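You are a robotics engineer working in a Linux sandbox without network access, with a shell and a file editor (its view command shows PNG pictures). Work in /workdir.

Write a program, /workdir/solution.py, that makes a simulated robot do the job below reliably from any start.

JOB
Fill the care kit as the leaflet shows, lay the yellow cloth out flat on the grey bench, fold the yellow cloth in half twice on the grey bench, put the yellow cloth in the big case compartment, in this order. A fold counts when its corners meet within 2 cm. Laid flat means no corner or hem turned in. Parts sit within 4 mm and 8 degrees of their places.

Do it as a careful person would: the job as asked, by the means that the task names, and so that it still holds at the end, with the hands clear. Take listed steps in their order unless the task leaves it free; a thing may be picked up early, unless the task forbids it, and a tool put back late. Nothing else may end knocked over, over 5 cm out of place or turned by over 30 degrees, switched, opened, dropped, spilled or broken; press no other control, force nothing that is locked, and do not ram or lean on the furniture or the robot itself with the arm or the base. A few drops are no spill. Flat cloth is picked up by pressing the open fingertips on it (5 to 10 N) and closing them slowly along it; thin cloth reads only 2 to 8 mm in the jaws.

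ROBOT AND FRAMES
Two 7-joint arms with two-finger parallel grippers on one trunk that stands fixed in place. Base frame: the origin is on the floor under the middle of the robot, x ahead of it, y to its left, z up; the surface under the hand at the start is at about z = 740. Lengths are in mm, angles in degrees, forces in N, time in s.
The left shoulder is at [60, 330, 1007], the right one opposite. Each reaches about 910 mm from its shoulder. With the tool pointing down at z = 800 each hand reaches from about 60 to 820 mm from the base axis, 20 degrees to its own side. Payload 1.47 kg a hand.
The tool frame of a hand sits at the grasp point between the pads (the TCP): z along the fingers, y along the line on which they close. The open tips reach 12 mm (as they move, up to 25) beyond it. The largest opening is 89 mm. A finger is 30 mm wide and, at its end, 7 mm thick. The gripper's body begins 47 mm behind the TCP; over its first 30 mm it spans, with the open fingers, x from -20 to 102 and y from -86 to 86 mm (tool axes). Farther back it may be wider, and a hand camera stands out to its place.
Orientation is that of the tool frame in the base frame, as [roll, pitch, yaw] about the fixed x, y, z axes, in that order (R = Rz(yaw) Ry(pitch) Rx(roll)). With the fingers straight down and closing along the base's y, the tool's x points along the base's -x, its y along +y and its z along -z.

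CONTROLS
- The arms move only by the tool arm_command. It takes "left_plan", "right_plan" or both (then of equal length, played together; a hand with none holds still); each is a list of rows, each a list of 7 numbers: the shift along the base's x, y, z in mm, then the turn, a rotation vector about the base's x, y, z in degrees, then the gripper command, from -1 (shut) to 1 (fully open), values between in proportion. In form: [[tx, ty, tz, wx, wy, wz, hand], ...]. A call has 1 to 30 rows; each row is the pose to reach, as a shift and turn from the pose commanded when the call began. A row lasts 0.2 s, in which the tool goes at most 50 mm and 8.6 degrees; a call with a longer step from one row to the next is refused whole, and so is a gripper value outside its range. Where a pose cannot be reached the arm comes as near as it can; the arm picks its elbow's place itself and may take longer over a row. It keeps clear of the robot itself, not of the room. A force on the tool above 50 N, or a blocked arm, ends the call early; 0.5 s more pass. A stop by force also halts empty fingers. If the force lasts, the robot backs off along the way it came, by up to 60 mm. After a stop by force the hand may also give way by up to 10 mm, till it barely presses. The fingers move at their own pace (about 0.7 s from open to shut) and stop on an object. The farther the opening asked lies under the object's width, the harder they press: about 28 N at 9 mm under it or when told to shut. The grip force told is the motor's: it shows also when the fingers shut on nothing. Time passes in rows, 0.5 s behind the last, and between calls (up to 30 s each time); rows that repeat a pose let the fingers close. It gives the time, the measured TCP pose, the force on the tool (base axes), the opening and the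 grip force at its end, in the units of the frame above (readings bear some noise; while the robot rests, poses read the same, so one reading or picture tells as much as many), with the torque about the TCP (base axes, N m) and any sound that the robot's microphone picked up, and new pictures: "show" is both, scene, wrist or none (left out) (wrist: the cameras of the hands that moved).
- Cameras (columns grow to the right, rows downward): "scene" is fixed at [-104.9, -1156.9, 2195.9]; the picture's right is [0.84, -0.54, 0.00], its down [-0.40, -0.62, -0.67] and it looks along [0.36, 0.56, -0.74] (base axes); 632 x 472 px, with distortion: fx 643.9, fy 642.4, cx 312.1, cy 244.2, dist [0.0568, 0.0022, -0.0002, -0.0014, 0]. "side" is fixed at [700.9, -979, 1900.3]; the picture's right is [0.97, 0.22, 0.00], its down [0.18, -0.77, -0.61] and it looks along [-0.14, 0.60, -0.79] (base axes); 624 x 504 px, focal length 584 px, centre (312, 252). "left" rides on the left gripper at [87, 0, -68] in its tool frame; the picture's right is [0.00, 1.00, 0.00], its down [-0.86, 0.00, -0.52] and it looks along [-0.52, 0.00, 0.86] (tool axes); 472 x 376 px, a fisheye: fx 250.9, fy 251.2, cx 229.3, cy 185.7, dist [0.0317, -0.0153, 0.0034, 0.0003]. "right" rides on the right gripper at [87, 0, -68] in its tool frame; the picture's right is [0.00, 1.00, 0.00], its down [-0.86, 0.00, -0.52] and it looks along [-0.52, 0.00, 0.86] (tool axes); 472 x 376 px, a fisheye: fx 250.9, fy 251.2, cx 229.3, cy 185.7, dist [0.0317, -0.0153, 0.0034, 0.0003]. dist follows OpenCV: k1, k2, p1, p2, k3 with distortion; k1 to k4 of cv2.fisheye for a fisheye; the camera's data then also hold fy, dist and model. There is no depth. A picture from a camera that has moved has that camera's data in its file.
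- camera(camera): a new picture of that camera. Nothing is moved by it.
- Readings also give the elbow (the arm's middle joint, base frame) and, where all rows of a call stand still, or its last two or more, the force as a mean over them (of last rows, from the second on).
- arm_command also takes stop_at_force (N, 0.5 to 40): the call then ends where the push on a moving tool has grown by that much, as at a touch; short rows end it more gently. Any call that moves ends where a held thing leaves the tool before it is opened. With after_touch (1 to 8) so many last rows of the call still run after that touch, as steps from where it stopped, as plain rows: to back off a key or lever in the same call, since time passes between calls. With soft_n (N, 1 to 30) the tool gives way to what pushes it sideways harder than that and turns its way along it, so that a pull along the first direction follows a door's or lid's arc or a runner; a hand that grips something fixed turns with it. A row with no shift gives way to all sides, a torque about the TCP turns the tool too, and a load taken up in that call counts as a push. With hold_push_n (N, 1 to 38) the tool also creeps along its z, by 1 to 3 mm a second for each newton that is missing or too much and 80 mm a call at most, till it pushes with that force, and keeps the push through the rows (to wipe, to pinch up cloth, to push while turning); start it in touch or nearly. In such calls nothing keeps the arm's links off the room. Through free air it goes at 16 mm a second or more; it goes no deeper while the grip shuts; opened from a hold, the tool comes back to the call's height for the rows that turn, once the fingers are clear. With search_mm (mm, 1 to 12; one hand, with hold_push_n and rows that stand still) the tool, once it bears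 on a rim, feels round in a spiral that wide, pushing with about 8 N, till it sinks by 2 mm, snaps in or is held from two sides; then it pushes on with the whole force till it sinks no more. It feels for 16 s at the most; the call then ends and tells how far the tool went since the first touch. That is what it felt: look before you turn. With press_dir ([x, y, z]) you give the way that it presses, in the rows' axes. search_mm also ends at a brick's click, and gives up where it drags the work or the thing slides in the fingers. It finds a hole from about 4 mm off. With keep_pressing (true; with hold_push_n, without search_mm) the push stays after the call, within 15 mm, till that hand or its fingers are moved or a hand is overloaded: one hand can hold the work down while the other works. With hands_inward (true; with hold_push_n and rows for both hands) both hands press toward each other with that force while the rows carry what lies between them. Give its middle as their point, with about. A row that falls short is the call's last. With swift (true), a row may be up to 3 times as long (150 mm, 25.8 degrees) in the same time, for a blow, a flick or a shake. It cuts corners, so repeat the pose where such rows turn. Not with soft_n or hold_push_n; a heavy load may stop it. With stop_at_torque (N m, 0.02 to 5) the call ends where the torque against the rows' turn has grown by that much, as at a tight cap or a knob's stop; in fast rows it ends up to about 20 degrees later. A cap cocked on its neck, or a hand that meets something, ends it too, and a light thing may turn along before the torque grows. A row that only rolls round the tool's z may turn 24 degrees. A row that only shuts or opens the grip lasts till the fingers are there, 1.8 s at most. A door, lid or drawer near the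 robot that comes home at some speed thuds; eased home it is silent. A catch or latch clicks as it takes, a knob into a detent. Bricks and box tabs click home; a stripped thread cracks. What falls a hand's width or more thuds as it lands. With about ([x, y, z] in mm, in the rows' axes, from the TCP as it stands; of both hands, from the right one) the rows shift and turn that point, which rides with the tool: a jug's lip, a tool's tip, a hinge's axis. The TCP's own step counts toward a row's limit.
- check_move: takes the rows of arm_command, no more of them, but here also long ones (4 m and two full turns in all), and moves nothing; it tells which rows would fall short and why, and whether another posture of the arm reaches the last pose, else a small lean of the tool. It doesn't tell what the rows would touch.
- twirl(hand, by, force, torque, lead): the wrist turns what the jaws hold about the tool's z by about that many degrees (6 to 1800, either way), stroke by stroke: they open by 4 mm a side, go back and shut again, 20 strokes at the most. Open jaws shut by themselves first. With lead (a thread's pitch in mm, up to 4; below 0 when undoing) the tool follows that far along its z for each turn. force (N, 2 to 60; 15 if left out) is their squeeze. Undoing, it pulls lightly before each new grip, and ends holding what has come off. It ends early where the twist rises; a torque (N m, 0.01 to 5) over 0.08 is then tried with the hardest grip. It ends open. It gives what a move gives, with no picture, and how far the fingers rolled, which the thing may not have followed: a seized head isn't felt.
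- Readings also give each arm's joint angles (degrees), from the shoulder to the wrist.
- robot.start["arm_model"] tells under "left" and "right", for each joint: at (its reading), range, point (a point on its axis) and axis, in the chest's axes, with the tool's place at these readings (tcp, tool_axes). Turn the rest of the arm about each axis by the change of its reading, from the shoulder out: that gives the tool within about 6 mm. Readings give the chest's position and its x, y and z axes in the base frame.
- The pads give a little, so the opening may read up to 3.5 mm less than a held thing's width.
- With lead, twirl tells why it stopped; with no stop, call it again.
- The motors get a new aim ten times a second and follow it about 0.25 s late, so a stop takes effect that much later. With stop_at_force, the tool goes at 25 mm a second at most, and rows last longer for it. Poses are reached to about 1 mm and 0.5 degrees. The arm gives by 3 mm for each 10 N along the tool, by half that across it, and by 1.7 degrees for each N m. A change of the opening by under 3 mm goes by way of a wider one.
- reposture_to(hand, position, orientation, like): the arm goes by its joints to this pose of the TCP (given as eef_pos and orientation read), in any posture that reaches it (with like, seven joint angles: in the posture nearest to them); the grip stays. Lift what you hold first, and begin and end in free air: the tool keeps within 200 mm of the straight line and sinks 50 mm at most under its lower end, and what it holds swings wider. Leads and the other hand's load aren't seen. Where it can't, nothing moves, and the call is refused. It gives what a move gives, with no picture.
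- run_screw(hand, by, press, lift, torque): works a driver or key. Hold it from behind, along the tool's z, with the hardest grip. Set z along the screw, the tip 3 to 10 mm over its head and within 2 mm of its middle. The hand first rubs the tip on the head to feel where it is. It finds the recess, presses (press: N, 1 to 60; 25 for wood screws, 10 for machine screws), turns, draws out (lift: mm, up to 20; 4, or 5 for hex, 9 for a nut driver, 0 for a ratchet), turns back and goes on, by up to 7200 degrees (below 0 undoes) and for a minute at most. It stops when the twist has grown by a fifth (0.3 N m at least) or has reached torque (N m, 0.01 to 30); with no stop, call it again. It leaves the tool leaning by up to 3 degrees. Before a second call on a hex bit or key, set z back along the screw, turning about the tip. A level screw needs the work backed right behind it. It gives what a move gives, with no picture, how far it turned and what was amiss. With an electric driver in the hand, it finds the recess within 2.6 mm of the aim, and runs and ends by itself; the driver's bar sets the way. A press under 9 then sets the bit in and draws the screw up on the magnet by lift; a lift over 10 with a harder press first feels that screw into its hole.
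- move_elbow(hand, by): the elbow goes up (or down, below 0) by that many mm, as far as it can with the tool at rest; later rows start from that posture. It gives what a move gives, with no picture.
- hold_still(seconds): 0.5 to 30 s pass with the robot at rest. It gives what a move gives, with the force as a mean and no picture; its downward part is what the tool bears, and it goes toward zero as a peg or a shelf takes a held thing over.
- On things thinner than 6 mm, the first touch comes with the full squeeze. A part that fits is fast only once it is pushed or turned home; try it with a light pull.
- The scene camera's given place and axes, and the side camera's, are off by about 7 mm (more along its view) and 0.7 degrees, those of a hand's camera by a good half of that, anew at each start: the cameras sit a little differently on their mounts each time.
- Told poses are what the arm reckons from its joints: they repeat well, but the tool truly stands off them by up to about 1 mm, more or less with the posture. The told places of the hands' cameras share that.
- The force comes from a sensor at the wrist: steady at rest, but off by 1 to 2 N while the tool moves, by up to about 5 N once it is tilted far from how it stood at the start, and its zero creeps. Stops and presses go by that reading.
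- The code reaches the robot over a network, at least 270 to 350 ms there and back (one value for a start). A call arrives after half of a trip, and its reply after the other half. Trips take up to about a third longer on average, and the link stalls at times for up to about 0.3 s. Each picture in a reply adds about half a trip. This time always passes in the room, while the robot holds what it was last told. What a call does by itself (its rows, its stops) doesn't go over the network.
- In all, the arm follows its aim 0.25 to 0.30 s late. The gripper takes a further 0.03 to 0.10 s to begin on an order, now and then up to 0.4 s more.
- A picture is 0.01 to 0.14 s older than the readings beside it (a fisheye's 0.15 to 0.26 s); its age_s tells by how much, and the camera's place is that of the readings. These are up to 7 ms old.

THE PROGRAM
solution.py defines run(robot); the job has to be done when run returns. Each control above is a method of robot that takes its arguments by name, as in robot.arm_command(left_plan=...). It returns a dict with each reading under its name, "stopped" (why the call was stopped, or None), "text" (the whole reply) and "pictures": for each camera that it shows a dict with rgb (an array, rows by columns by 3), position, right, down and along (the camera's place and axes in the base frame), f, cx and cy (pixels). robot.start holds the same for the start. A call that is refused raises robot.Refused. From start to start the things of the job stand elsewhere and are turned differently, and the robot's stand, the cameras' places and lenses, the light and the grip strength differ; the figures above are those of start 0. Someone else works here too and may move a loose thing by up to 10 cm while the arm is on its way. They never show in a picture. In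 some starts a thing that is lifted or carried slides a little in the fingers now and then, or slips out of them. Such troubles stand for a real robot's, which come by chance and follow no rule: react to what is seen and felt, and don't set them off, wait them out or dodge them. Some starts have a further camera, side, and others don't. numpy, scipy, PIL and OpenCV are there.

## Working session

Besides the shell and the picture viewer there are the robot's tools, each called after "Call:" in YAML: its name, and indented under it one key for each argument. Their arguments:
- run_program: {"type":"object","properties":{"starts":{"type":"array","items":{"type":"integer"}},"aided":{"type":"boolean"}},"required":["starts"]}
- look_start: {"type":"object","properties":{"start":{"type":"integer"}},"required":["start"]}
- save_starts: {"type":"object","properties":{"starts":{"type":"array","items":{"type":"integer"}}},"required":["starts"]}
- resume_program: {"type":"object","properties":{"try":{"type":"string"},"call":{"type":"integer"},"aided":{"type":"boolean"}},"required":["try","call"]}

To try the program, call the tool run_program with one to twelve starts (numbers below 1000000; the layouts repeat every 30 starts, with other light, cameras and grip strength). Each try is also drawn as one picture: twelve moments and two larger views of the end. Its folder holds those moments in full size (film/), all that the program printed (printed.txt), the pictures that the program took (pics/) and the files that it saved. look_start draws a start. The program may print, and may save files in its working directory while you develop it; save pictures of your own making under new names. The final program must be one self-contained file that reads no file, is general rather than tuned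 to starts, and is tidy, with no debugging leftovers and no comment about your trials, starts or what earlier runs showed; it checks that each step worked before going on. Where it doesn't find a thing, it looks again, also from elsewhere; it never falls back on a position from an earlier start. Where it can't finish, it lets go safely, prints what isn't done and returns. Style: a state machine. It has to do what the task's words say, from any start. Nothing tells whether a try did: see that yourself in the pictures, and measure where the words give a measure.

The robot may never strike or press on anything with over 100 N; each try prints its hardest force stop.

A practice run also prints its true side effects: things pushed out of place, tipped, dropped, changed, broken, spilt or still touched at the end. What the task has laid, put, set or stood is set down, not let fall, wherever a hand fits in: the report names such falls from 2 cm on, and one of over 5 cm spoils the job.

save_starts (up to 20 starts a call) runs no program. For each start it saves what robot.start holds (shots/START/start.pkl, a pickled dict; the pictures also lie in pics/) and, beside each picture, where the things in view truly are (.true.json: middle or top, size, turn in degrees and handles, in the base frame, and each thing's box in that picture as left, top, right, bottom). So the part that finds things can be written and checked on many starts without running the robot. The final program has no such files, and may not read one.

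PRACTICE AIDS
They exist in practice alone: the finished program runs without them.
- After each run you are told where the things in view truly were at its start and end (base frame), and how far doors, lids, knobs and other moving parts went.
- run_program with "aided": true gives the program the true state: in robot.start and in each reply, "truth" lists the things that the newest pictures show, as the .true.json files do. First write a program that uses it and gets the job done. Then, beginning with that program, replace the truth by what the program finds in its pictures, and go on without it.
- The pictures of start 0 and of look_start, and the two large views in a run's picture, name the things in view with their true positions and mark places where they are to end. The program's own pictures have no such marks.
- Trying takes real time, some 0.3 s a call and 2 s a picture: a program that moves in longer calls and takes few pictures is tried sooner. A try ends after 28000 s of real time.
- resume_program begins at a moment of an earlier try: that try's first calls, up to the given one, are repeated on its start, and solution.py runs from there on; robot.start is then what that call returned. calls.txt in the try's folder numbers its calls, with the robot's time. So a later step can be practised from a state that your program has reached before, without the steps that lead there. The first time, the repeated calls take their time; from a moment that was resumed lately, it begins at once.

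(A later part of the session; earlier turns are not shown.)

Call:
run_program:
  starts: [1,3,4,5,7,12,14,17,19,20,21,25]
  aided: true

```text
start 1: the program ran to its end; ended at 285 s after 97 calls; force stops 0; side effects: care cloth is still touched; picture: runs/021_start1/film.png
truly, at the start (base frame, mm): wax tin middle [666.0, -120.0, 765.0], turned 135.0 degrees; round sponge middle [628.0, -496.0, 763.0], turned -73.0 degrees; oil bottle middle [732.0, -401.0, 773.0], turned 121.0 degrees; grease tub middle [589.0, -260.0, 770.0], turned -153.0 degrees; paint bottle middle [686.0, -326.0, 777.0], turned -105.0 degrees; saddle brush middle [673.0, -247.0, 768.0], turned 124.0 degrees; yellow cloth middle [558.0, 264.0, 755.0], its own corners [[452.0, 201.0, 741.0], [540.0, 260.0, 741.0], [669.0, 381.0, 741.0], [609.0, 181.0, 741.0]], 27% lying open; grey bench top [685.0, -100.0, 740.0], turned -90.0 degrees; big case compartment top [443.0, -237.0, 757.0], turned -90.0 degrees; care kit case middle [443.0, -300.0, 767.0], turned -90.0 degrees
truly, at the end (base frame, mm): wax tin middle [666.0, -120.0, 765.0], turned 135.0 degrees; round sponge middle [628.0, -496.0, 763.0], turned -73.0 degrees; oil bottle middle [732.0, -401.0, 773.0], turned 121.0 degrees; grease tub middle [589.0, -260.0, 770.0], turned -153.0 degrees; paint bottle middle [686.0, -326.0, 777.0], turned -105.0 degrees; saddle brush middle [673.0, -247.0, 768.0], turned 124.0 degrees; yellow cloth middle [514.0, 104.0, 750.0], its own corners [[445.0, 28.0, 741.0], [446.0, 75.0, 740.0], [475.0, 81.0, 741.0], [503.0, 21.0, 741.0]], 26% lying open; grey bench top [685.0, -100.0, 740.0], turned -90.0 degrees; big case compartment top [443.0, -237.0, 757.0], turned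 -90.0 degrees

start 3: the program ran to its end; ended at 235 s after 85 calls; force stops 0; side effects: care cloth is still touched; picture: runs/021_start3/film.png
truly, at the start (base frame, mm): wax tin middle [533.0, -95.0, 765.0], turned 174.0 degrees; round sponge middle [491.0, -457.0, 755.0], turned -22.0 degrees; oil bottle middle [550.0, -432.0, 790.0], turned 93.0 degrees; grease tub middle [639.0, -154.0, 758.0], turned -89.0 degrees; paint bottle middle [477.0, -335.0, 777.0], turned 71.0 degrees; saddle brush middle [576.0, -334.0, 768.0], turned 103.0 degrees; yellow cloth middle [539.0, 314.0, 758.0], its own corners [[412.0, 306.0, 742.0], [515.0, 314.0, 741.0], [658.0, 398.0, 741.0], [546.0, 247.0, 741.0]], 25% lying open; grey bench top [585.0, -50.0, 740.0], turned -90.0 degrees; big case compartment top [343.0, -187.0, 757.0], turned -90.0 degrees; care kit work board middle [415.0, -250.0, 746.0], turned -90.0 degrees; care kit case middle [343.0, -250.0, 767.0], turned -90.0 degrees; care kit leaflet middle [766.0, -254.0, 873.0], turned -94.0 degrees
truly, at the end (base frame, mm): wax tin middle [533.0, -95.0, 765.0], turned 174.0 degrees; round sponge middle [491.0, -457.0, 755.0], turned -22.0 degrees; oil bottle middle [550.0, -432.0, 790.0], turned 93.0 degrees; grease tub middle [639.0, -154.0, 758.0], turned -89.0 degrees; paint bottle middle [477.0, -335.0, 777.0], turned 71.0 degrees; saddle brush middle [576.0, -334.0, 768.0], turned 103.0 degrees; yellow cloth middle [352.0, 153.0, 750.0], its own corners [[277.0, 89.0, 741.0], [300.0, 127.0, 740.0], [258.0, 96.0, 743.0], [262.0, 113.0, 742.0]], 26% lying open; grey bench top [585.0, -50.0, 740.0], turned -90.0 degrees; big case compartment top [343.0, -187.0, 757.0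], turned -90.0 degrees

start 4: the program ran to its end; ended at 140 s after 52 calls; force stops 0; side effects: none; picture: runs/021_start4/film.png
truly, at the start (base frame, mm): wax tin middle [552.0, -156.0, 762.0], turned 34.0 degrees; round sponge middle [491.0, -241.0, 767.0], turned -101.0 degrees; oil bottle middle [591.0, -254.0, 790.0], turned -176.0 degrees; grease tub middle [487.0, -371.0, 770.0], turned -72.0 degrees; paint bottle middle [551.0, -482.0, 777.0], turned -5.0 degrees; saddle brush middle [537.0, -560.0, 764.0], turned -109.0 degrees; yellow cloth middle [502.0, 257.0, 758.0], its own corners [[388.0, 267.0, 741.0], [478.0, 241.0, 745.0], [630.0, 296.0, 741.0], [515.0, 183.0, 741.0]], 22% lying open; grey bench top [585.0, -150.0, 740.0], turned -90.0 degrees; big case compartment top [343.0, -287.0, 757.0], turned -90.0 degrees; care kit leaflet middle [761.0, -368.0, 873.0], turned -87.0 degrees; care kit work board middle [415.0, -350.0, 746.0], turned -90.0 degrees; care kit case middle [343.0, -350.0, 767.0], turned -90.0 degrees
truly, at the end (base frame, mm): wax tin middle [552.0, -156.0, 762.0], turned 34.0 degrees; round sponge middle [491.0, -241.0, 767.0], turned -101.0 degrees; oil bottle middle [591.0, -254.0, 790.0], turned -176.0 degrees; grease tub middle [487.0, -371.0, 770.0], turned -72.0 degrees; paint bottle middle [551.0, -482.0, 777.0], turned -5.0 degrees; saddle brush middle [537.0, -560.0, 764.0], turned -109.0 degrees; yellow cloth middle [403.0, 48.0, 742.0], its own corners [[257.0, -114.0, 741.0], [252.0, 199.0, 741.0], [501.0, 206.0, 741.0], [551.0, -85.0, 741.0]], 87% lying open; grey bench top [585.0, -150.0, 740.0], turned -90.0 degrees; big case compartment top [343.0, -287.0, 757.0],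 turned -90.0 degrees; care kit work board middle [415.0, -350.0, 746.0], turned -90.0 degrees; care kit case middle [343.0, -350.0, 767.0], turned -90.0 degrees; care kit leaflet middle [761.0, -368.0, 873.0], turned -87.0 degrees

start 5: the program ran to its end; ended at 214 s after 74 calls; force stops 0; side effects: care cloth is still touched; picture: runs/021_start5/film.png
truly, at the start (base frame, mm): wax tin middle [540.0, -28.0, 753.0], turned -110.0 degrees; round sponge middle [612.0, -126.0, 762.0], turned 171.0 degrees; oil bottle middle [548.0, -485.0, 778.0], turned 65.0 degrees; grease tub middle [508.0, -368.0, 770.0], turned -171.0 degrees; paint bottle middle [474.0, -457.0, 765.0], turned 141.0 degrees; saddle brush middle [532.0, -237.0, 768.0], turned 177.0 degrees; yellow cloth middle [500.0, 364.0, 757.0], its own corners [[380.0, 367.0, 741.0], [478.0, 355.0, 741.0], [642.0, 427.0, 741.0], [497.0, 283.0, 740.0]], 27% lying open; grey bench top [585.0, -50.0, 740.0], turned -90.0 degrees; big case compartment top [343.0, -187.0, 757.0], turned -90.0 degrees; care kit work board middle [415.0, -250.0, 746.0], turned -90.0 degrees; care kit case middle [343.0, -250.0, 767.0], turned -90.0 degrees; care kit leaflet middle [769.0, -227.0, 873.0], turned -86.0 degrees
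truly, at the end (base frame, mm): wax tin middle [540.0, -28.0, 753.0], turned -110.0 degrees; round sponge middle [612.0, -126.0, 762.0], turned 171.0 degrees; oil bottle middle [548.0, -485.0, 778.0], turned 65.0 degrees; grease tub middle [508.0, -368.0, 770.0], turned -171.0 degrees; paint bottle middle [474.0, -457.0, 765.0], turned 141.0 degrees; saddle brush middle [532.0, -237.0, 768.0], turned 177.0 degrees; yellow cloth middle [370.0, 150.0, 747.0], its own corners [[291.0, 108.0, 742.0], [328.0, 124.0, 741.0], [336.0, 80.0, 742.0], [347.0, 72.0, 741.0]], 22% lying open; grey bench top [585.0, -50.0, 740.0], turned -90.0 degrees; big case compartment top [343.0, -187.0, 757.0], turned -90.0 degrees

start 7: the program ran to its end; ended at 149 s after 56 calls; force stops 0; side effects: none; picture: runs/021_start7/film.png
truly, at the start (base frame, mm): wax tin middle [564.0, -39.0, 759.0], turned 12.0 degrees; round sponge middle [565.0, -371.0, 767.0], turned 161.0 degrees; oil bottle middle [481.0, -455.0, 778.0], turned -127.0 degrees; grease tub middle [588.0, -116.0, 770.0], turned -105.0 degrees; paint bottle middle [540.0, -480.0, 765.0], turned 92.0 degrees; saddle brush middle [511.0, -278.0, 768.0], turned -175.0 degrees; yellow cloth middle [430.0, 346.0, 759.0], its own corners [[313.0, 317.0, 741.0], [405.0, 340.0, 741.0], [533.0, 431.0, 741.0], [502.0, 311.0, 741.0]], 20% lying open; grey bench top [585.0, -50.0, 740.0], turned -90.0 degrees; big case compartment top [343.0, -187.0, 757.0], turned -90.0 degrees; care kit work board middle [415.0, -250.0, 746.0], turned -90.0 degrees; care kit case middle [343.0, -250.0, 767.0], turned -90.0 degrees; care kit leaflet middle [752.0, -229.0, 873.0], turned -92.0 degrees
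truly, at the end (base frame, mm): wax tin middle [564.0, -39.0, 759.0], turned 12.0 degrees; round sponge middle [565.0, -371.0, 767.0], turned 161.0 degrees; oil bottle middle [481.0, -455.0, 778.0], turned -127.0 degrees; grease tub middle [588.0, -116.0, 770.0], turned -105.0 degrees; paint bottle middle [540.0, -480.0, 765.0], turned 92.0 degrees; saddle brush middle [511.0, -278.0, 768.0], turned -175.0 degrees; yellow cloth middle [409.0, 142.0, 742.0], its own corners [[270.0, -19.0, 742.0], [288.0, 278.0, 741.0], [458.0, 301.0, 741.0], [493.0, 4.0, 749.0]], 77% lying open; grey bench top [585.0, -50.0, 740.0], turned -90.0 degrees; big case compartment top [343.0, -187.0, 757.0], turned -90.0 degrees; care kit work board middle [415.0, -250.0, 746.0], turned -90.0 degrees; care kit case middle [343.0, -250.0, 767.0], turned -90.0 degrees; care kit leaflet middle [752.0, -229.0, 873.0], turned -92.0 degrees

start 12: the program ran to its end; ended at 131 s after 52 calls; force stops 0; side effects: none; picture: runs/021_start12/film.png
truly, at the start (base frame, mm): wax tin middle [606.0, -134.0, 765.0], turned 7.0 degrees; round sponge middle [580.0, -456.0, 760.0], turned 163.0 degrees; oil bottle middle [536.0, -247.0, 790.0], turned -133.0 degrees; grease tub middle [537.0, -192.0, 770.0], turned 89.0 degrees; paint bottle middle [668.0, -384.0, 765.0], turned -93.0 degrees; saddle brush middle [623.0, -250.0, 768.0], turned -90.0 degrees; yellow cloth middle [521.0, 290.0, 759.0], its own corners [[396.0, 292.0, 743.0], [503.0, 299.0, 741.0], [674.0, 318.0, 741.0], [466.0, 239.0, 746.0]], 27% lying open; grey bench top [635.0, -50.0, 740.0], turned -90.0 degrees; big case compartment top [393.0, -187.0, 757.0], turned -90.0 degrees; care kit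 work board middle [465.0, -250.0, 746.0], turned -90.0 degrees; care kit case middle [393.0, -250.0, 767.0], turned -90.0 degrees; care kit leaflet middle [825.0, -250.0, 873.0], turned -85.0 degrees
truly, at the end (base frame, mm): wax tin middle [606.0, -134.0, 765.0], turned 7.0 degrees; round sponge middle [580.0, -456.0, 760.0], turned 163.0 degrees; oil bottle middle [536.0, -247.0, 790.0], turned -133.0 degrees; grease tub middle [537.0, -192.0, 770.0], turned 89.0 degrees; paint bottle middle [668.0, -384.0, 765.0], turned -93.0 degrees; saddle brush middle [623.0, -250.0, 768.0], turned -90.0 degrees; yellow cloth middle [455.0, 162.0, 743.0], its own corners [[306.0, -1.0, 741.0], [309.0, 305.0, 747.0], [583.0, 312.0, 741.0], [597.0, 36.0, 741.0]], 86% lying open; grey bench top [635.0, -50.0, 740.0], turned -90.0 degrees; big case compartment top [393.0, -187.0, 757.0], turned -90.0 degrees; care kit work board middle [465.0, -250.0, 746.0], turned -90.0 degrees; care kit case middle [393.0, -250.0, 767.0], turned -90.0 degrees; care kit leaflet middle [825.0, -250.0, 873.0], turned -85.0 degrees

start 14: the program ran to its end; ended at 38 s after 14 calls; force stops 0; side effects: none; picture: runs/021_start14/film.png
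truly, at the start (base frame, mm): wax tin middle [556.0, -84.0, 753.0], turned -60.0 degrees; round sponge middle [505.0, -260.0, 767.0], turned -90.0 degrees; oil bottle middle [544.0, -516.0, 778.0], turned 144.0 degrees; grease tub middle [581.0, -246.0, 770.0], turned 42.0 degrees; paint bottle middle [596.0, -518.0, 765.0], turned -32.0 degrees; saddle brush middle [563.0, -356.0, 768.0], turned 104.0 degrees; yellow cloth middle [493.0, 317.0, 758.0], its own corners [[370.0, 306.0, 741.0], [480.0, 315.0, 740.0], [590.0, 396.0, 741.0], [469.0, 352.0, 753.0]], 24% lying open; grey bench top [585.0, -100.0, 740.0], turned -90.0 degrees; big case compartment top [343.0, -237.0, 757.0], turned -90.0 degrees; care kit case middle [343.0, -300.0, 767.0], turned -90.0 degrees; care kit work board middle [415.0, -300.0, 746.0], turned -90.0 degrees; care kit leaflet middle [765.0, -281.0, 873.0], turned -100.0 degrees
truly, at the end (base frame, mm): wax tin middle [556.0, -84.0, 753.0], turned -60.0 degrees; round sponge middle [505.0, -260.0, 767.0], turned -90.0 degrees; oil bottle middle [544.0, -516.0, 778.0], turned 144.0 degrees; grease tub middle [581.0, -246.0, 770.0], turned 42.0 degrees; paint bottle middle [596.0, -518.0, 765.0], turned -32.0 degrees; saddle brush middle [563.0, -356.0, 768.0], turned 104.0 degrees; yellow cloth middle [434.0, 65.0, 752.0], its own corners [[307.0, 87.0, 741.0], [423.0, 70.0, 741.0], [533.0, 145.0, 741.0], [447.0, 116.0, 741.0]], 23% lying open; grey bench top [585.0, -100.0, 740.0], turned -90.0 degrees; big case compartment top [343.0, -237.0, 757.0], turned -90.0 degrees; care kit work board middle [415.0, -300.0, 746.0], turned -90.0 degrees

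start 17: the program ran to its end; ended at 149 s after 55 calls; force stops 0; side effects: none; picture: runs/021_start17/film.png
truly, at the start (base frame, mm): wax tin middle [674.0, -247.0, 765.0], turned -115.0 degrees; round sponge middle [605.0, -153.0, 763.0], turned 177.0 degrees; oil bottle middle [743.0, -454.0, 755.0], turned 88.0 degrees; grease tub middle [617.0, -456.0, 770.0], turned -174.0 degrees; paint bottle middle [713.0, -516.0, 765.0], turned 32.0 degrees; saddle brush middle [673.0, -350.0, 768.0], turned -90.0 degrees; yellow cloth middle [568.0, 320.0, 757.0], its own corners [[445.0, 306.0, 742.0], [544.0, 290.0, 741.0], [659.0, 425.0, 741.0], [560.0, 258.0, 741.0]], 25% lying open; grey bench top [685.0, -150.0, 740.0], turned -90.0 degrees; big case compartment top [443.0, -287.0, 757.0], turned -90.0 degrees; care kit case middle [443.0, -350.0, 767.0], turned -90.0 degrees; care kit work board middle [515.0, -350.0, 746.0], turned -90.0 degrees; care kit leaflet middle [869.0, -337.0, 873.0], turned -84.0 degrees
truly, at the end (base frame, mm): wax tin middle [674.0, -247.0, 765.0], turned -115.0 degrees; round sponge middle [605.0, -153.0, 763.0], turned 177.0 degrees; oil bottle middle [743.0, -454.0, 755.0], turned 88.0 degrees; grease tub middle [617.0, -456.0, 770.0], turned -174.0 degrees; paint bottle middle [713.0, -516.0, 765.0], turned 32.0 degrees; saddle brush middle [673.0, -350.0, 768.0], turned -90.0 degrees; yellow cloth middle [497.0, 43.0, 744.0], its own corners [[385.0, -43.0, 741.0], [337.0, 176.0, 749.0], [602.0, 204.0, 741.0], [634.0, -89.0, 756.0]], 76% lying open; grey bench top [685.0, -150.0, 740.0], turned -90.0 degrees; big case compartment top [443.0, -287.0, 757.0], turned -90.0 degrees; care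 kit work board middle [515.0, -350.0, 746.0], turned -90.0 degrees; care kit case middle [443.0, -350.0, 767.0], turned -90.0 degrees; care kit leaflet middle [869.0, -337.0, 873.0], turned -84.0 degrees

start 19: the program ran to its end; ended at 147 s after 55 calls; force stops 0; side effects: none; picture: runs/021_start19/film.png
truly, at the start (base frame, mm): wax tin middle [584.0, -144.0, 765.0], turned -56.0 degrees; round sponge middle [500.0, -148.0, 767.0], turned 120.0 degrees; oil bottle middle [598.0, -476.0, 778.0], turned -40.0 degrees; grease tub middle [511.0, -33.0, 758.0], turned 94.0 degrees; paint bottle middle [548.0, -339.0, 777.0], turned -58.0 degrees; saddle brush middle [573.0, -250.0, 768.0], turned -90.0 degrees; yellow cloth middle [487.0, 308.0, 760.0], its own corners [[376.0, 277.0, 741.0], [467.0, 297.0, 741.0], [626.0, 398.0, 741.0], [470.0, 259.0, 751.0]], 26% lying open; grey bench top [585.0, -50.0, 740.0], turned -90.0 degrees; big case compartment top [343.0, -187.0, 757.0], turned -90.0 degrees; care kit work board middle [415.0, -250.0, 746.0], turned -90.0 degrees; care kit case middle [343.0, -250.0, 767.0], turned -90.0 degrees; care kit leaflet middle [782.0, -236.0, 873.0], turned -97.0 degrees
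truly, at the end (base frame, mm): wax tin middle [584.0, -144.0, 765.0], turned -56.0 degrees; round sponge middle [500.0, -148.0, 767.0], turned 120.0 degrees; oil bottle middle [598.0, -476.0, 778.0], turned -40.0 degrees; grease tub middle [511.0, -33.0, 758.0], turned 94.0 degrees; paint bottle middle [548.0, -339.0, 777.0], turned -58.0 degrees; saddle brush middle [573.0, -250.0, 768.0], turned -90.0 degrees; yellow cloth middle [425.0, 156.0, 743.0], its own corners [[286.0, -4.0, 741.0], [286.0, 309.0, 741.0], [469.0, 301.0, 741.0], [547.0, 11.0, 741.0]], 78% lying open; grey bench top [585.0, -50.0, 740.0], turned -90.0 degrees; big case compartment top [343.0, -187.0, 757.0], turned -90.0 degrees; care kit work board middle [415.0, -250.0, 746.0], turned -90.0 degrees; care kit case middle [343.0, -250.0, 767.0], turned -90.0 degrees; care kit leaflet middle [782.0, -236.0, 873.0], turned -97.0 degrees

start 20: the program ran to its end; ended at 201 s after 75 calls; force stops 0; side effects: none; picture: runs/021_start20/film.png
truly, at the start (base frame, mm): wax tin middle [551.0, -145.0, 765.0], turned 41.0 degrees; round sponge middle [648.0, -159.0, 767.0], turned -23.0 degrees; oil bottle middle [708.0, -380.0, 755.0], turned -99.0 degrees; grease tub middle [550.0, -290.0, 770.0], turned -90.0 degrees; paint bottle middle [590.0, -379.0, 777.0], turned 33.0 degrees; saddle brush middle [634.0, -475.0, 755.0], turned 179.0 degrees; yellow cloth middle [576.0, 307.0, 758.0], its own corners [[466.0, 282.0, 741.0], [554.0, 315.0, 741.0], [694.0, 396.0, 741.0], [618.0, 220.0, 741.0]], 26% lying open; grey bench top [635.0, -50.0, 740.0], turned -90.0 degrees; big case compartment top [393.0, -187.0, 757.0], turned -90.0 degrees; care kit case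 middle [393.0, -250.0, 767.0], turned -90.0 degrees
truly, at the end (base frame, mm): wax tin middle [551.0, -145.0, 765.0], turned 41.0 degrees; round sponge middle [648.0, -159.0, 767.0], turned -23.0 degrees; oil bottle middle [708.0, -380.0, 755.0], turned -99.0 degrees; grease tub middle [550.0, -290.0, 770.0], turned -90.0 degrees; paint bottle middle [590.0, -379.0, 777.0], turned 33.0 degrees; saddle brush middle [634.0, -475.0, 755.0], turned 179.0 degrees; yellow cloth middle [463.0, 155.0, 741.0], its own corners [[339.0, -20.0, 741.0], [320.0, 294.0, 741.0], [517.0, 330.0, 744.0], [478.0, 25.0, 741.0]], 76% lying open; grey bench top [635.0, -50.0, 740.0], turned -90.0 degrees; big case compartment top [393.0, -187.0, 757.0], turned -90.0 degrees; care kit work board middle [465.0, -250.0, 746.0], turned -90.0 degrees; care kit case middle [393.0, -250.0, 767.0], turned -90.0 degrees; care kit leaflet middle [831.0, -268.0, 873.0], turned -84.0 degrees

start 21: the program ran to its end; ended at 157 s after 55 calls; force stops 0; side effects: none; picture: runs/021_start21/film.png
truly, at the start (base frame, mm): wax tin middle [565.0, -175.0, 765.0], turned -90.0 degrees; round sponge middle [544.0, -83.0, 755.0], turned 103.0 degrees; oil bottle middle [633.0, -537.0, 755.0], turned -174.0 degrees; grease tub middle [542.0, -468.0, 770.0], turned 81.0 degrees; paint bottle middle [630.0, -166.0, 777.0], turned -107.0 degrees; saddle brush middle [577.0, -234.0, 768.0], turned 179.0 degrees; yellow cloth middle [513.0, 282.0, 760.0], its own corners [[418.0, 224.0, 741.0], [502.0, 265.0, 740.0], [571.0, 411.0, 741.0], [509.0, 238.0, 750.0]], 18% lying open; grey bench top [635.0, -100.0, 740.0], turned -90.0 degrees; big case compartment top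 [393.0, -237.0, 757.0], turned -90.0 degrees; care kit case middle [393.0, -300.0, 767.0], turned -90.0 degrees; care kit work board middle [465.0, -300.0, 746.0], turned -90.0 degrees
truly, at the end (base frame, mm): wax tin middle [565.0, -175.0, 765.0], turned -90.0 degrees; round sponge middle [544.0, -83.0, 755.0], turned 103.0 degrees; oil bottle middle [633.0, -537.0, 755.0], turned -174.0 degrees; grease tub middle [542.0, -468.0, 770.0], turned 81.0 degrees; paint bottle middle [630.0, -166.0, 777.0], turned -107.0 degrees; saddle brush middle [577.0, -234.0, 768.0], turned 179.0 degrees; yellow cloth middle [458.0, 116.0, 742.0], its own corners [[334.0, -54.0, 741.0], [319.0, 258.0, 742.0], [519.0, 283.0, 741.0], [462.0, -21.0, 741.0]], 75% lying open; grey bench top [635.0, -100.0, 740.0], turned -90.0 degrees; big case compartment top [393.0, -237.0, 757.0], turned -90.0 degrees; care kit work board middle [465.0, -300.0, 746.0], turned -90.0 degrees; care kit case middle [393.0, -300.0, 767.0], turned -90.0 degrees; care kit leaflet middle [832.0, -316.0, 873.0], turned -89.0 degrees

start 25: the program ran to its end; ended at 207 s after 80 calls; force stops 0; side effects: care cloth is still touched; picture: runs/021_start25/film.png
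truly, at the start (base frame, mm): wax tin middle [499.0, -96.0, 765.0], turned -166.0 degrees; round sponge middle [505.0, -210.0, 767.0], turned -90.0 degrees; oil bottle middle [576.0, -479.0, 778.0], turned -178.0 degrees; grease tub middle [585.0, -157.0, 770.0], turned 63.0 degrees; paint bottle middle [506.0, -463.0, 752.0], turned 174.0 degrees; saddle brush middle [621.0, -265.0, 756.0], turned -85.0 degrees; yellow cloth middle [459.0, 304.0, 759.0], its own corners [[354.0, 242.0, 741.0], [439.0, 294.0, 741.0], [529.0, 440.0, 741.0], [490.0, 216.0, 741.0]], 29% lying open; grey bench top [585.0, -50.0, 740.0], turned -90.0 degrees; big case compartment top [343.0, -187.0, 757.0], turned -90.0 degrees; care kit work board middle [415.0, -250.0, 746.0], turned -90.0 degrees; care kit case middle [343.0, -250.0, 767.0], turned -90.0 degrees; care kit leaflet middle [758.0, -267.0, 873.0], turned -92.0 degrees
truly, at the end (base frame, mm): wax tin middle [499.0, -96.0, 765.0], turned -166.0 degrees; round sponge middle [505.0, -210.0, 767.0], turned -90.0 degrees; oil bottle middle [576.0, -479.0, 778.0], turned -178.0 degrees; grease tub middle [585.0, -157.0, 770.0], turned 63.0 degrees; paint bottle middle [506.0, -463.0, 752.0], turned 174.0 degrees; saddle brush middle [621.0, -265.0, 756.0], turned -85.0 degrees; yellow cloth middle [381.0, 156.0, 745.0], its own corners [[305.0, 82.0, 744.0], [316.0, 93.0, 741.0], [291.0, 94.0, 745.0], [324.0, 65.0, 742.0]], 28% lying open; grey bench top [585.0, -50.0, 740.0], turned -90.0 degrees; big case compartment top [343.0, -187.0, 757.0], turned -90.0 degrees
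```

```bash
cd /workdir; for s in 1 3 4 5 7 12 14 17 19 20 21 25; do echo "== $s"; grep -E "^VARIANT|CLOTH (flat|missed|hang)|GAP|TROUBLE" runs/021_start$s/log.txt | sed -E 's/(CLOTH (flat.|missed)) \[\[.*\]\]/\1/' | tr -d "'" | tr '\n' ';' | cut -c1-700; echo; grep WIDTH runs/021_start$s/log.txt | tail -3 | tr '\n' ' '; echo; done
```

```text
== 1
CLOTH missed 0.27 795.0;CLOTH missed 0.43 792.0;CLOTH flat1 0.89 762.0;CLOTH flat2 0.95 753.0;CLOTH flat2 0.91 757.0;GAP fold1 {03: 55, 12: 42, 01: 312, 23: 303, 02: 354, 13: 261};VARIANT 44 3 0;TROUBLE the left hand fell short;

WIDTH [2.0, 2.0] WIDTH [2.0, 2.0] WIDTH [2.4, 2.0] 
== 3
CLOTH missed 0.27 786.0;CLOTH flat1 0.94 765.0;CLOTH flat2 0.89 760.0;CLOTH flat2 0.88 763.0;GAP fold1 {03: 36, 12: 22, 01: 313, 23: 313, 02: 334, 13: 292};VARIANT 48 5 0;TROUBLE the left hand fell short;

WIDTH [2.0, 0.0] WIDTH [2.0, 2.0] WIDTH [0.0, 2.0] 
== 4
CLOTH flat1 0.85 772.0;CLOTH flat2 0.89 755.0;CLOTH flat2 0.87 755.0;TROUBLE not flat;

WIDTH [1.9, 1.9] WIDTH [1.9, 2.4] WIDTH [0.0, 1.9] 
== 5
CLOTH flat1 0.93 759.0;CLOTH flat2 0.9 745.0;CLOTH flat2 0.89 747.0;GAP fold1 {03: 30, 12: 25, 01: 312, 23: 311, 02: 317, 13: 308};VARIANT 56 3 0;TROUBLE the left hand fell short;

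WIDTH [0.0, 1.4] WIDTH [2.2, 2.2] WIDTH [0.0, 4.0] 
== 7
CLOTH flat1 0.48 785.0;CLOTH flat2 0.85 766.0;CLOTH flat2 0.77 755.0;TROUBLE not flat;

WIDTH [2.0, 3.2] WIDTH [2.0, 1.6] WIDTH [1.6, 2.0] 
== 12
CLOTH flat1 0.88 761.0;CLOTH flat2 0.85 761.0;CLOTH flat2 0.86 768.0;TROUBLE not flat;

WIDTH [2.0, 2.0] WIDTH [1.6, 2.0] WIDTH [0.0, 2.9] 
== 14
TROUBLE stopped in row 2 (left hand): the arm was blocked (hand on the other arm); the commanded pose is now the measured one;

WIDTH [2.1] 
== 17
CLOTH flat1 0.68 786.0;CLOTH flat2 0.72 769.0;CLOTH flat2 0.76 767.0;TROUBLE not flat;

WIDTH [1.9, 8.1] WIDTH [1.9, 3.0] WIDTH [1.9, 6.3] 
== 19
CLOTH flat1 0.88 768.0;CLOTH flat2 0.84 761.0;CLOTH flat2 0.78 758.0;TROUBLE not flat;

WIDTH [2.4, 1.5] WIDTH [2.1, 2.4] WIDTH [2.1, 2.4] 
== 20
CLOTH missed 0.27 801.0;CLOTH missed 0.53 790.0;CLOTH flat1 0.95 753.0;CLOTH flat2 0.89 763.0;CLOTH flat2 0.76 755.0;TROUBLE not flat;

WIDTH [2.0, 1.6] WIDTH [2.0, 2.0] WIDTH [2.0, 1.6] 
== 21
CLOTH flat1 0.92 760.0;CLOTH flat2 0.88 762.0;CLOTH flat2 0.75 755.0;TROUBLE not flat;

WIDTH [1.9, 1.6] WIDTH [1.9, 1.9] WIDTH [1.9, 1.6] 
== 25
CLOTH flat1 0.92 755.0;CLOTH flat2 0.92 766.0;CLOTH flat2 0.92 766.0;GAP fold1 {03: 8, 12: 36, 01: 312, 23: 307, 02: 301, 13: 318};VARIANT 40 4 14;CLOTH hang2 [[305, 83, 744], [316, 93, 741], [291, 94, 745], [324, 66, 742]] 0.27 764.0;TROUBLE the left hand fell short;

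WIDTH [2.1, 2.1] WIDTH [58.5, 57.6] WIDTH [2.7, 2.4] 
```

```bash
cd /workdir; ls; ls dev src runs | head -120; wc -l src/*.py dev/*.py
```

```text
dev
mk
pics
runs
shots
solution.py
src
start0
v
dev:
base.py
c.py
camu.py
e1.py
e10.py
e11.py
e12.py
e13.py
e2.py
e3.py
e4.py
e5.py
e6.py
e7.py
e8.py
e9.py
lay.py
log.py
mont.py
shots.py
trail.py
truth.py

runs:
003_start6
004_start5
004_start6
005_start13
005_start16
005_start24
005_start27
005_start29
005_start6
006_start6
007_start24
008_start1
008_start15
008_start16
008_start20
008_start24
008_start25
008_start29
008_start3
008_start4
008_start5
008_start6
008_start9
009_start3
010_start3
011_start3
012_start3
013_start3
014_start3
015_start3
016_start3
017_start3
018_start3
019_start3
020_start3
021_start1
021_start12
021_start14
021_start17
021_start19
021_start20
021_start21
021_start25
021_start3
021_start4
021_start5
021_start7

src:
a_geometry.py
b_motion.py
   78 src/a_geometry.py
  164 src/b_motion.py
   95 dev/base.py
   77 dev/c.py
   20 dev/camu.py
   24 dev/e1.py
   15 dev/e10.py
   29 dev/e11.py
   37 dev/e12.py
   52 dev/e13.py
   13 dev/e2.py
   42 dev/e3.py
   22 dev/e4.py
   23 dev/e5.py
  111 dev/e6.py
   17 dev/e7.py
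   17 dev/e8.py
   32 dev/e9.py
   20 dev/lay.py
   34 dev/log.py
   16 dev/mont.py
   23 dev/shots.py
    8 dev/trail.py
    6 dev/truth.py
  975 total
```

```bash
cd /workdir; cat src/a_geometry.py src/b_motion.py
```

```text
import time

import cv2
import numpy as np
from scipy import ndimage, optimize
from scipy.spatial.transform import Rotation

# Lengths are in mm, angles in degrees, forces in N; places are in the base frame.
BENCH_Z = 740.0
HANDS = ("left", "right")
UP = np.array([0.0, 0.0, 1.0])
FULLY_OPEN = 88.8


class Trouble(Exception):
    """A step did not work; the state that began it decides what comes next."""


# ------------------------------------------------------------------ geometry

def vec(*parts):
    return np.hstack(parts).astype(float)


def norm(v):
    return np.linalg.norm(v, axis=-1)


def unit(v):
    v = np.asarray(v, float)
    return v / np.maximum(norm(v), 1e-9)[..., None]


def turn(rotation_vector):
    return Rotation.from_rotvec(rotation_vector, degrees=True).as_matrix()


def turn_vector(matrix):
    return Rotation.from_matrix(matrix).as_rotvec(degrees=True)


def swing(a, b):
    """The shortest turn that takes direction a to direction b."""
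    axis = np.cross(a, b)
    return turn(unit(axis) * np.degrees(np.arctan2(norm(axis), np.dot(a, b))))


def angle_between(a, b):
    return np.degrees(np.arccos(np.clip(np.sum(unit(a) * unit(b), axis=-1), -1, 1)))


def bearing(v):
    return np.degrees(np.arctan2(v[1], v[0]))


def toward(angle):
    return np.array([np.cos(np.radians(angle)), np.sin(np.radians(angle))])


def wrap(angle, period=360.0):
    return (angle + period / 2) % period - period / 2


def down(yaw, lean=(0.0, 0.0)):
    """Tool axes with the fingers down. The camera rides on the side opposite to the yaw's
    direction; the fingertips are swung along the level vector lean by its length in degrees."""
    return turn([lean[1], -lean[0], 0]) @ turn([0, 0, yaw]) @ np.diag([-1.0, 1.0, -1.0])


def yaw_and_lean(axes):
    lean = swing(-UP, axes[:, 2])
    about = turn_vector(lean)
    return bearing(-(lean.T @ axes)[:, 0]), np.array([-about[1], about[0]])


def tip_reach(opening):
    """How far the fingertips stand out beyond the TCP."""
    return float(np.interp(opening, [0, 15, 30, 50, 70, 89], [25.0, 25.5, 25.1, 23.2, 19.1, 12.5]))


# ---------------------------------------------------------------------- arms

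class ArmModel:
    """Kinematics of one arm, to tell beforehand what it can reach."""

    def __init__(self, start, hand):
        model = start["arm_model"][hand]
        chest, axes = np.array(start["chest position"]), np.array(start["chest axes"]).T
        self.at = np.array(model["at"])
        self.low, self.high = np.array(model["range"]).T
        self.points = chest + np.array(model["point"]) @ axes.T
        self.axes = np.array(model["axis"]) @ axes.T
        self.tcp = chest + axes @ model["tcp"]
        self.tool = axes @ np.array(model["tool_axes"]).T
        self.shoulder = self.points[0]
        self.side = 1.0 if hand == "left" else -1.0

    def forward(self, joints):
        """The TCP, the tool's axes, and each joint's point and axis."""
        total, shift, points, axes = np.eye(3), np.zeros(3), [], []
        for point, axis, own in zip(self.points, self.axes, turn(self.axes * (joints - self.at)[:, None])):
            points.append(total @ point + shift)
            axes.append(total @ axis)
            total = total @ own
            shift = points[-1] - total @ point
        return total @ self.tcp + shift, total @ self.tool, np.array(points), np.array(axes)

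    def solve(self, place, tool, joints, margin=4.0):
        """Joint angles near the given ones for a pose, with the elbow kept up; None if out of reach."""
        joints = np.array(joints, float)
        for _ in range(40):
            tcp, now, points, axes = self.forward(joints)
            miss = vec((place - tcp) / 5, turn_vector(tool @ now.T))
            if norm(miss) < 0.2:
                return joints
            jacobian = np.vstack([np.cross(axes, tcp - points).T * np.radians(1) / 5, axes.T])
            inverse = jacobian.T @ np.linalg.inv(jacobian @ jacobian.T + 0.02 * np.eye(6))
            step = inverse @ miss
            joints = np.clip(joints + step * min(1.0, 20 / np.abs(step).max()), self.low + margin, self.high - margin)
        return None

    def heading(self, place):
        return bearing(place[:2] - self.shoulder[:2])

    def posture(self, place, tool):
        """The elbow-up posture for a pose, or None."""
        wrist = place - 247 * tool[:, 2]
        twist = (yaw_and_lean(tool)[0] - self.heading(wrist)) % 360
        seed = [-self.side * self.heading(wrist), 10, 0, 100, 0, 70, self.side * np.clip(twist - 180, -165, 165)]
        return self.solve(place, tool, seed)


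class Arms:
    """Moves the hands through absolute poses and keeps the newest readings."""

    def __init__(self, robot):
        self.robot = robot
        self.readings = robot.start
        self.model = {hand: ArmModel(robot.start, hand) for hand in HANDS}
        self.asked = {hand: FULLY_OPEN if self.opening(hand) > 85 else 0.0 for hand in HANDS}

    def place(self, hand):
        return np.array(self.readings[hand + "_eef_pos"], float)

    def tool(self, hand):
        return Rotation.from_euler("xyz", self.readings[hand + "_orientation"], degrees=True).as_matrix()

    def opening(self, hand):
        return self.readings[hand + "_width"]

    def force(self, hand):
        return np.array(self.readings[hand + "_force"], float)

    def joints(self, hand):
        return np.array(self.readings[hand + "_joint angles"], float)

    def call(self, control, **arguments):
        try:
            reply = getattr(self.robot, control)(**arguments)
        except self.robot.Refused as refusal:
            raise Trouble(f"{control} was refused: {refusal}")
        if "left_eef_pos" in reply:
            self.readings = reply
        return reply

    def grip_value(self, hand):
        return float(np.clip(2 * self.asked[hand] / FULLY_OPEN - 1, -1, 1))

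    def present_pose(self, hand):
        """Place, yaw and lean, the yaw counted as the last joint is wound."""
        model, place, tool = self.model[hand], self.place(hand), self.tool(hand)
        yaw, lean = yaw_and_lean(tool)
        wound = model.heading(place - 247 * tool[:, 2]) + 180 + model.side * self.joints(hand)[6]
        return vec(place, wound + wrap(yaw - wound), lean)

    def wound_pose(self, hand, place, tool, before):
        """The same for a pose to come: the yaw is wound so that the last joint stays in its range."""
        if tool is None:
            return vec(place, before[3:])
        yaw, lean = yaw_and_lean(tool)
        heading = self.model[hand].heading(np.asarray(place) - 247 * tool[:, 2])
        near = before[3] + wrap(yaw - before[3])
        return vec(place, near if -12 < near - heading < 372 else heading + (yaw - heading) % 360, lean)

    def move(self, step=45.0, wait=0, turn_step=8.0, **options):
        """Takes left and/or right through lists of (place, tool axes or None), leg by leg together.
        Returns why it stopped early, or None."""
        legs = {hand: options.pop(hand) for hand in HANDS if hand in options}
        poses = {hand: [self.present_pose(hand)] for hand in legs}
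        for leg in zip(*legs.values()):
            ends = {hand: self.wound_pose(hand, *goal, poses[hand][-1]) for hand, goal in zip(legs, leg)}
            changes = [ends[hand] - poses[hand][-1] for hand in legs]
            count = int(np.ceil(max(max(norm(c[:3]) / step, (abs(c[3]) + norm(c[4:])) / turn_step, 1) for c in changes)))
            for hand in legs:
                poses[hand] += list(np.linspace(poses[hand][-1], ends[hand], count + 1)[1:])
        todo = {hand: poses[hand][1:] + poses[hand][-1:] * wait for hand in legs}
        while any(todo.values()):
            plans = {hand: self.rows_for(hand, todo[hand][:30]) for hand in legs}
            count = min(len(rows) for rows in plans.values())
            reply = self.call("arm_command", **{hand + "_plan": plans[hand][:count] for hand in legs}, **options)
            if reply["stopped"]:
                return reply["stopped"]
            for hand in legs:
                if norm(self.place(hand) - todo[hand][count - 1][:3]) > 12 or "out of reach" in reply["text"]:
                    return f"the {hand} hand fell short"
                todo[hand] = todo[hand][count:]
        return None

    def rows_for(self, hand, poses):
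        place, tool, yaw = self.place(hand), self.tool(hand), self.present_pose(hand)[3]
        rows = []
        for pose in poses:
            if abs(pose[3] - yaw) > 165:
                break
            rows.append([*map(float, pose[:3] - place), *map(float, turn_vector(down(pose[3], pose[4:]) @ tool.T)),
                         self.grip_value(hand)])
        return rows

    def go(self, **legs_and_options):
        """Like move, for ways that have to be gone to their end."""
        stopped = self.move(**legs_and_options)
        if stopped:
            raise Trouble(stopped)

    def set_fingers(self, openings, steps=1, lead_in=0, **options):
        """Brings the fingers of some hands to these openings in some even steps, with the arms at rest."""
        plans = {}
        for hand, opening in openings.items():
            first = self.asked[hand] if self.asked[hand] > self.opening(hand) - 2 else self.opening(hand)
            plans[hand + "_plan"] = [[0] * 6 + [self.grip_value(hand)]] * lead_in
            for self.asked[hand] in np.linspace(first, opening, steps + 1)[1:]:
                plans[hand + "_plan"].append([0] * 6 + [self.grip_value(hand)])
            plans[hand + "_plan"].append([0] * 6 + [self.grip_value(hand)])
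        return self.call("arm_command", **plans, **options)

    def reposture(self, hand, place, tool):
        """Brings an arm into its elbow-up posture; both ends have to lie in free air."""
        like = self.model[hand].posture(place, tool)
        if like is None:
            raise Trouble(f"the {hand} arm has no posture for {np.round(place)}")
        self.call("reposture_to", hand=hand, position=list(map(float, place)), like=list(map(float, like)),
                  orientation=list(map(float, Rotation.from_matrix(tool).as_euler("xyz", degrees=True))))
```

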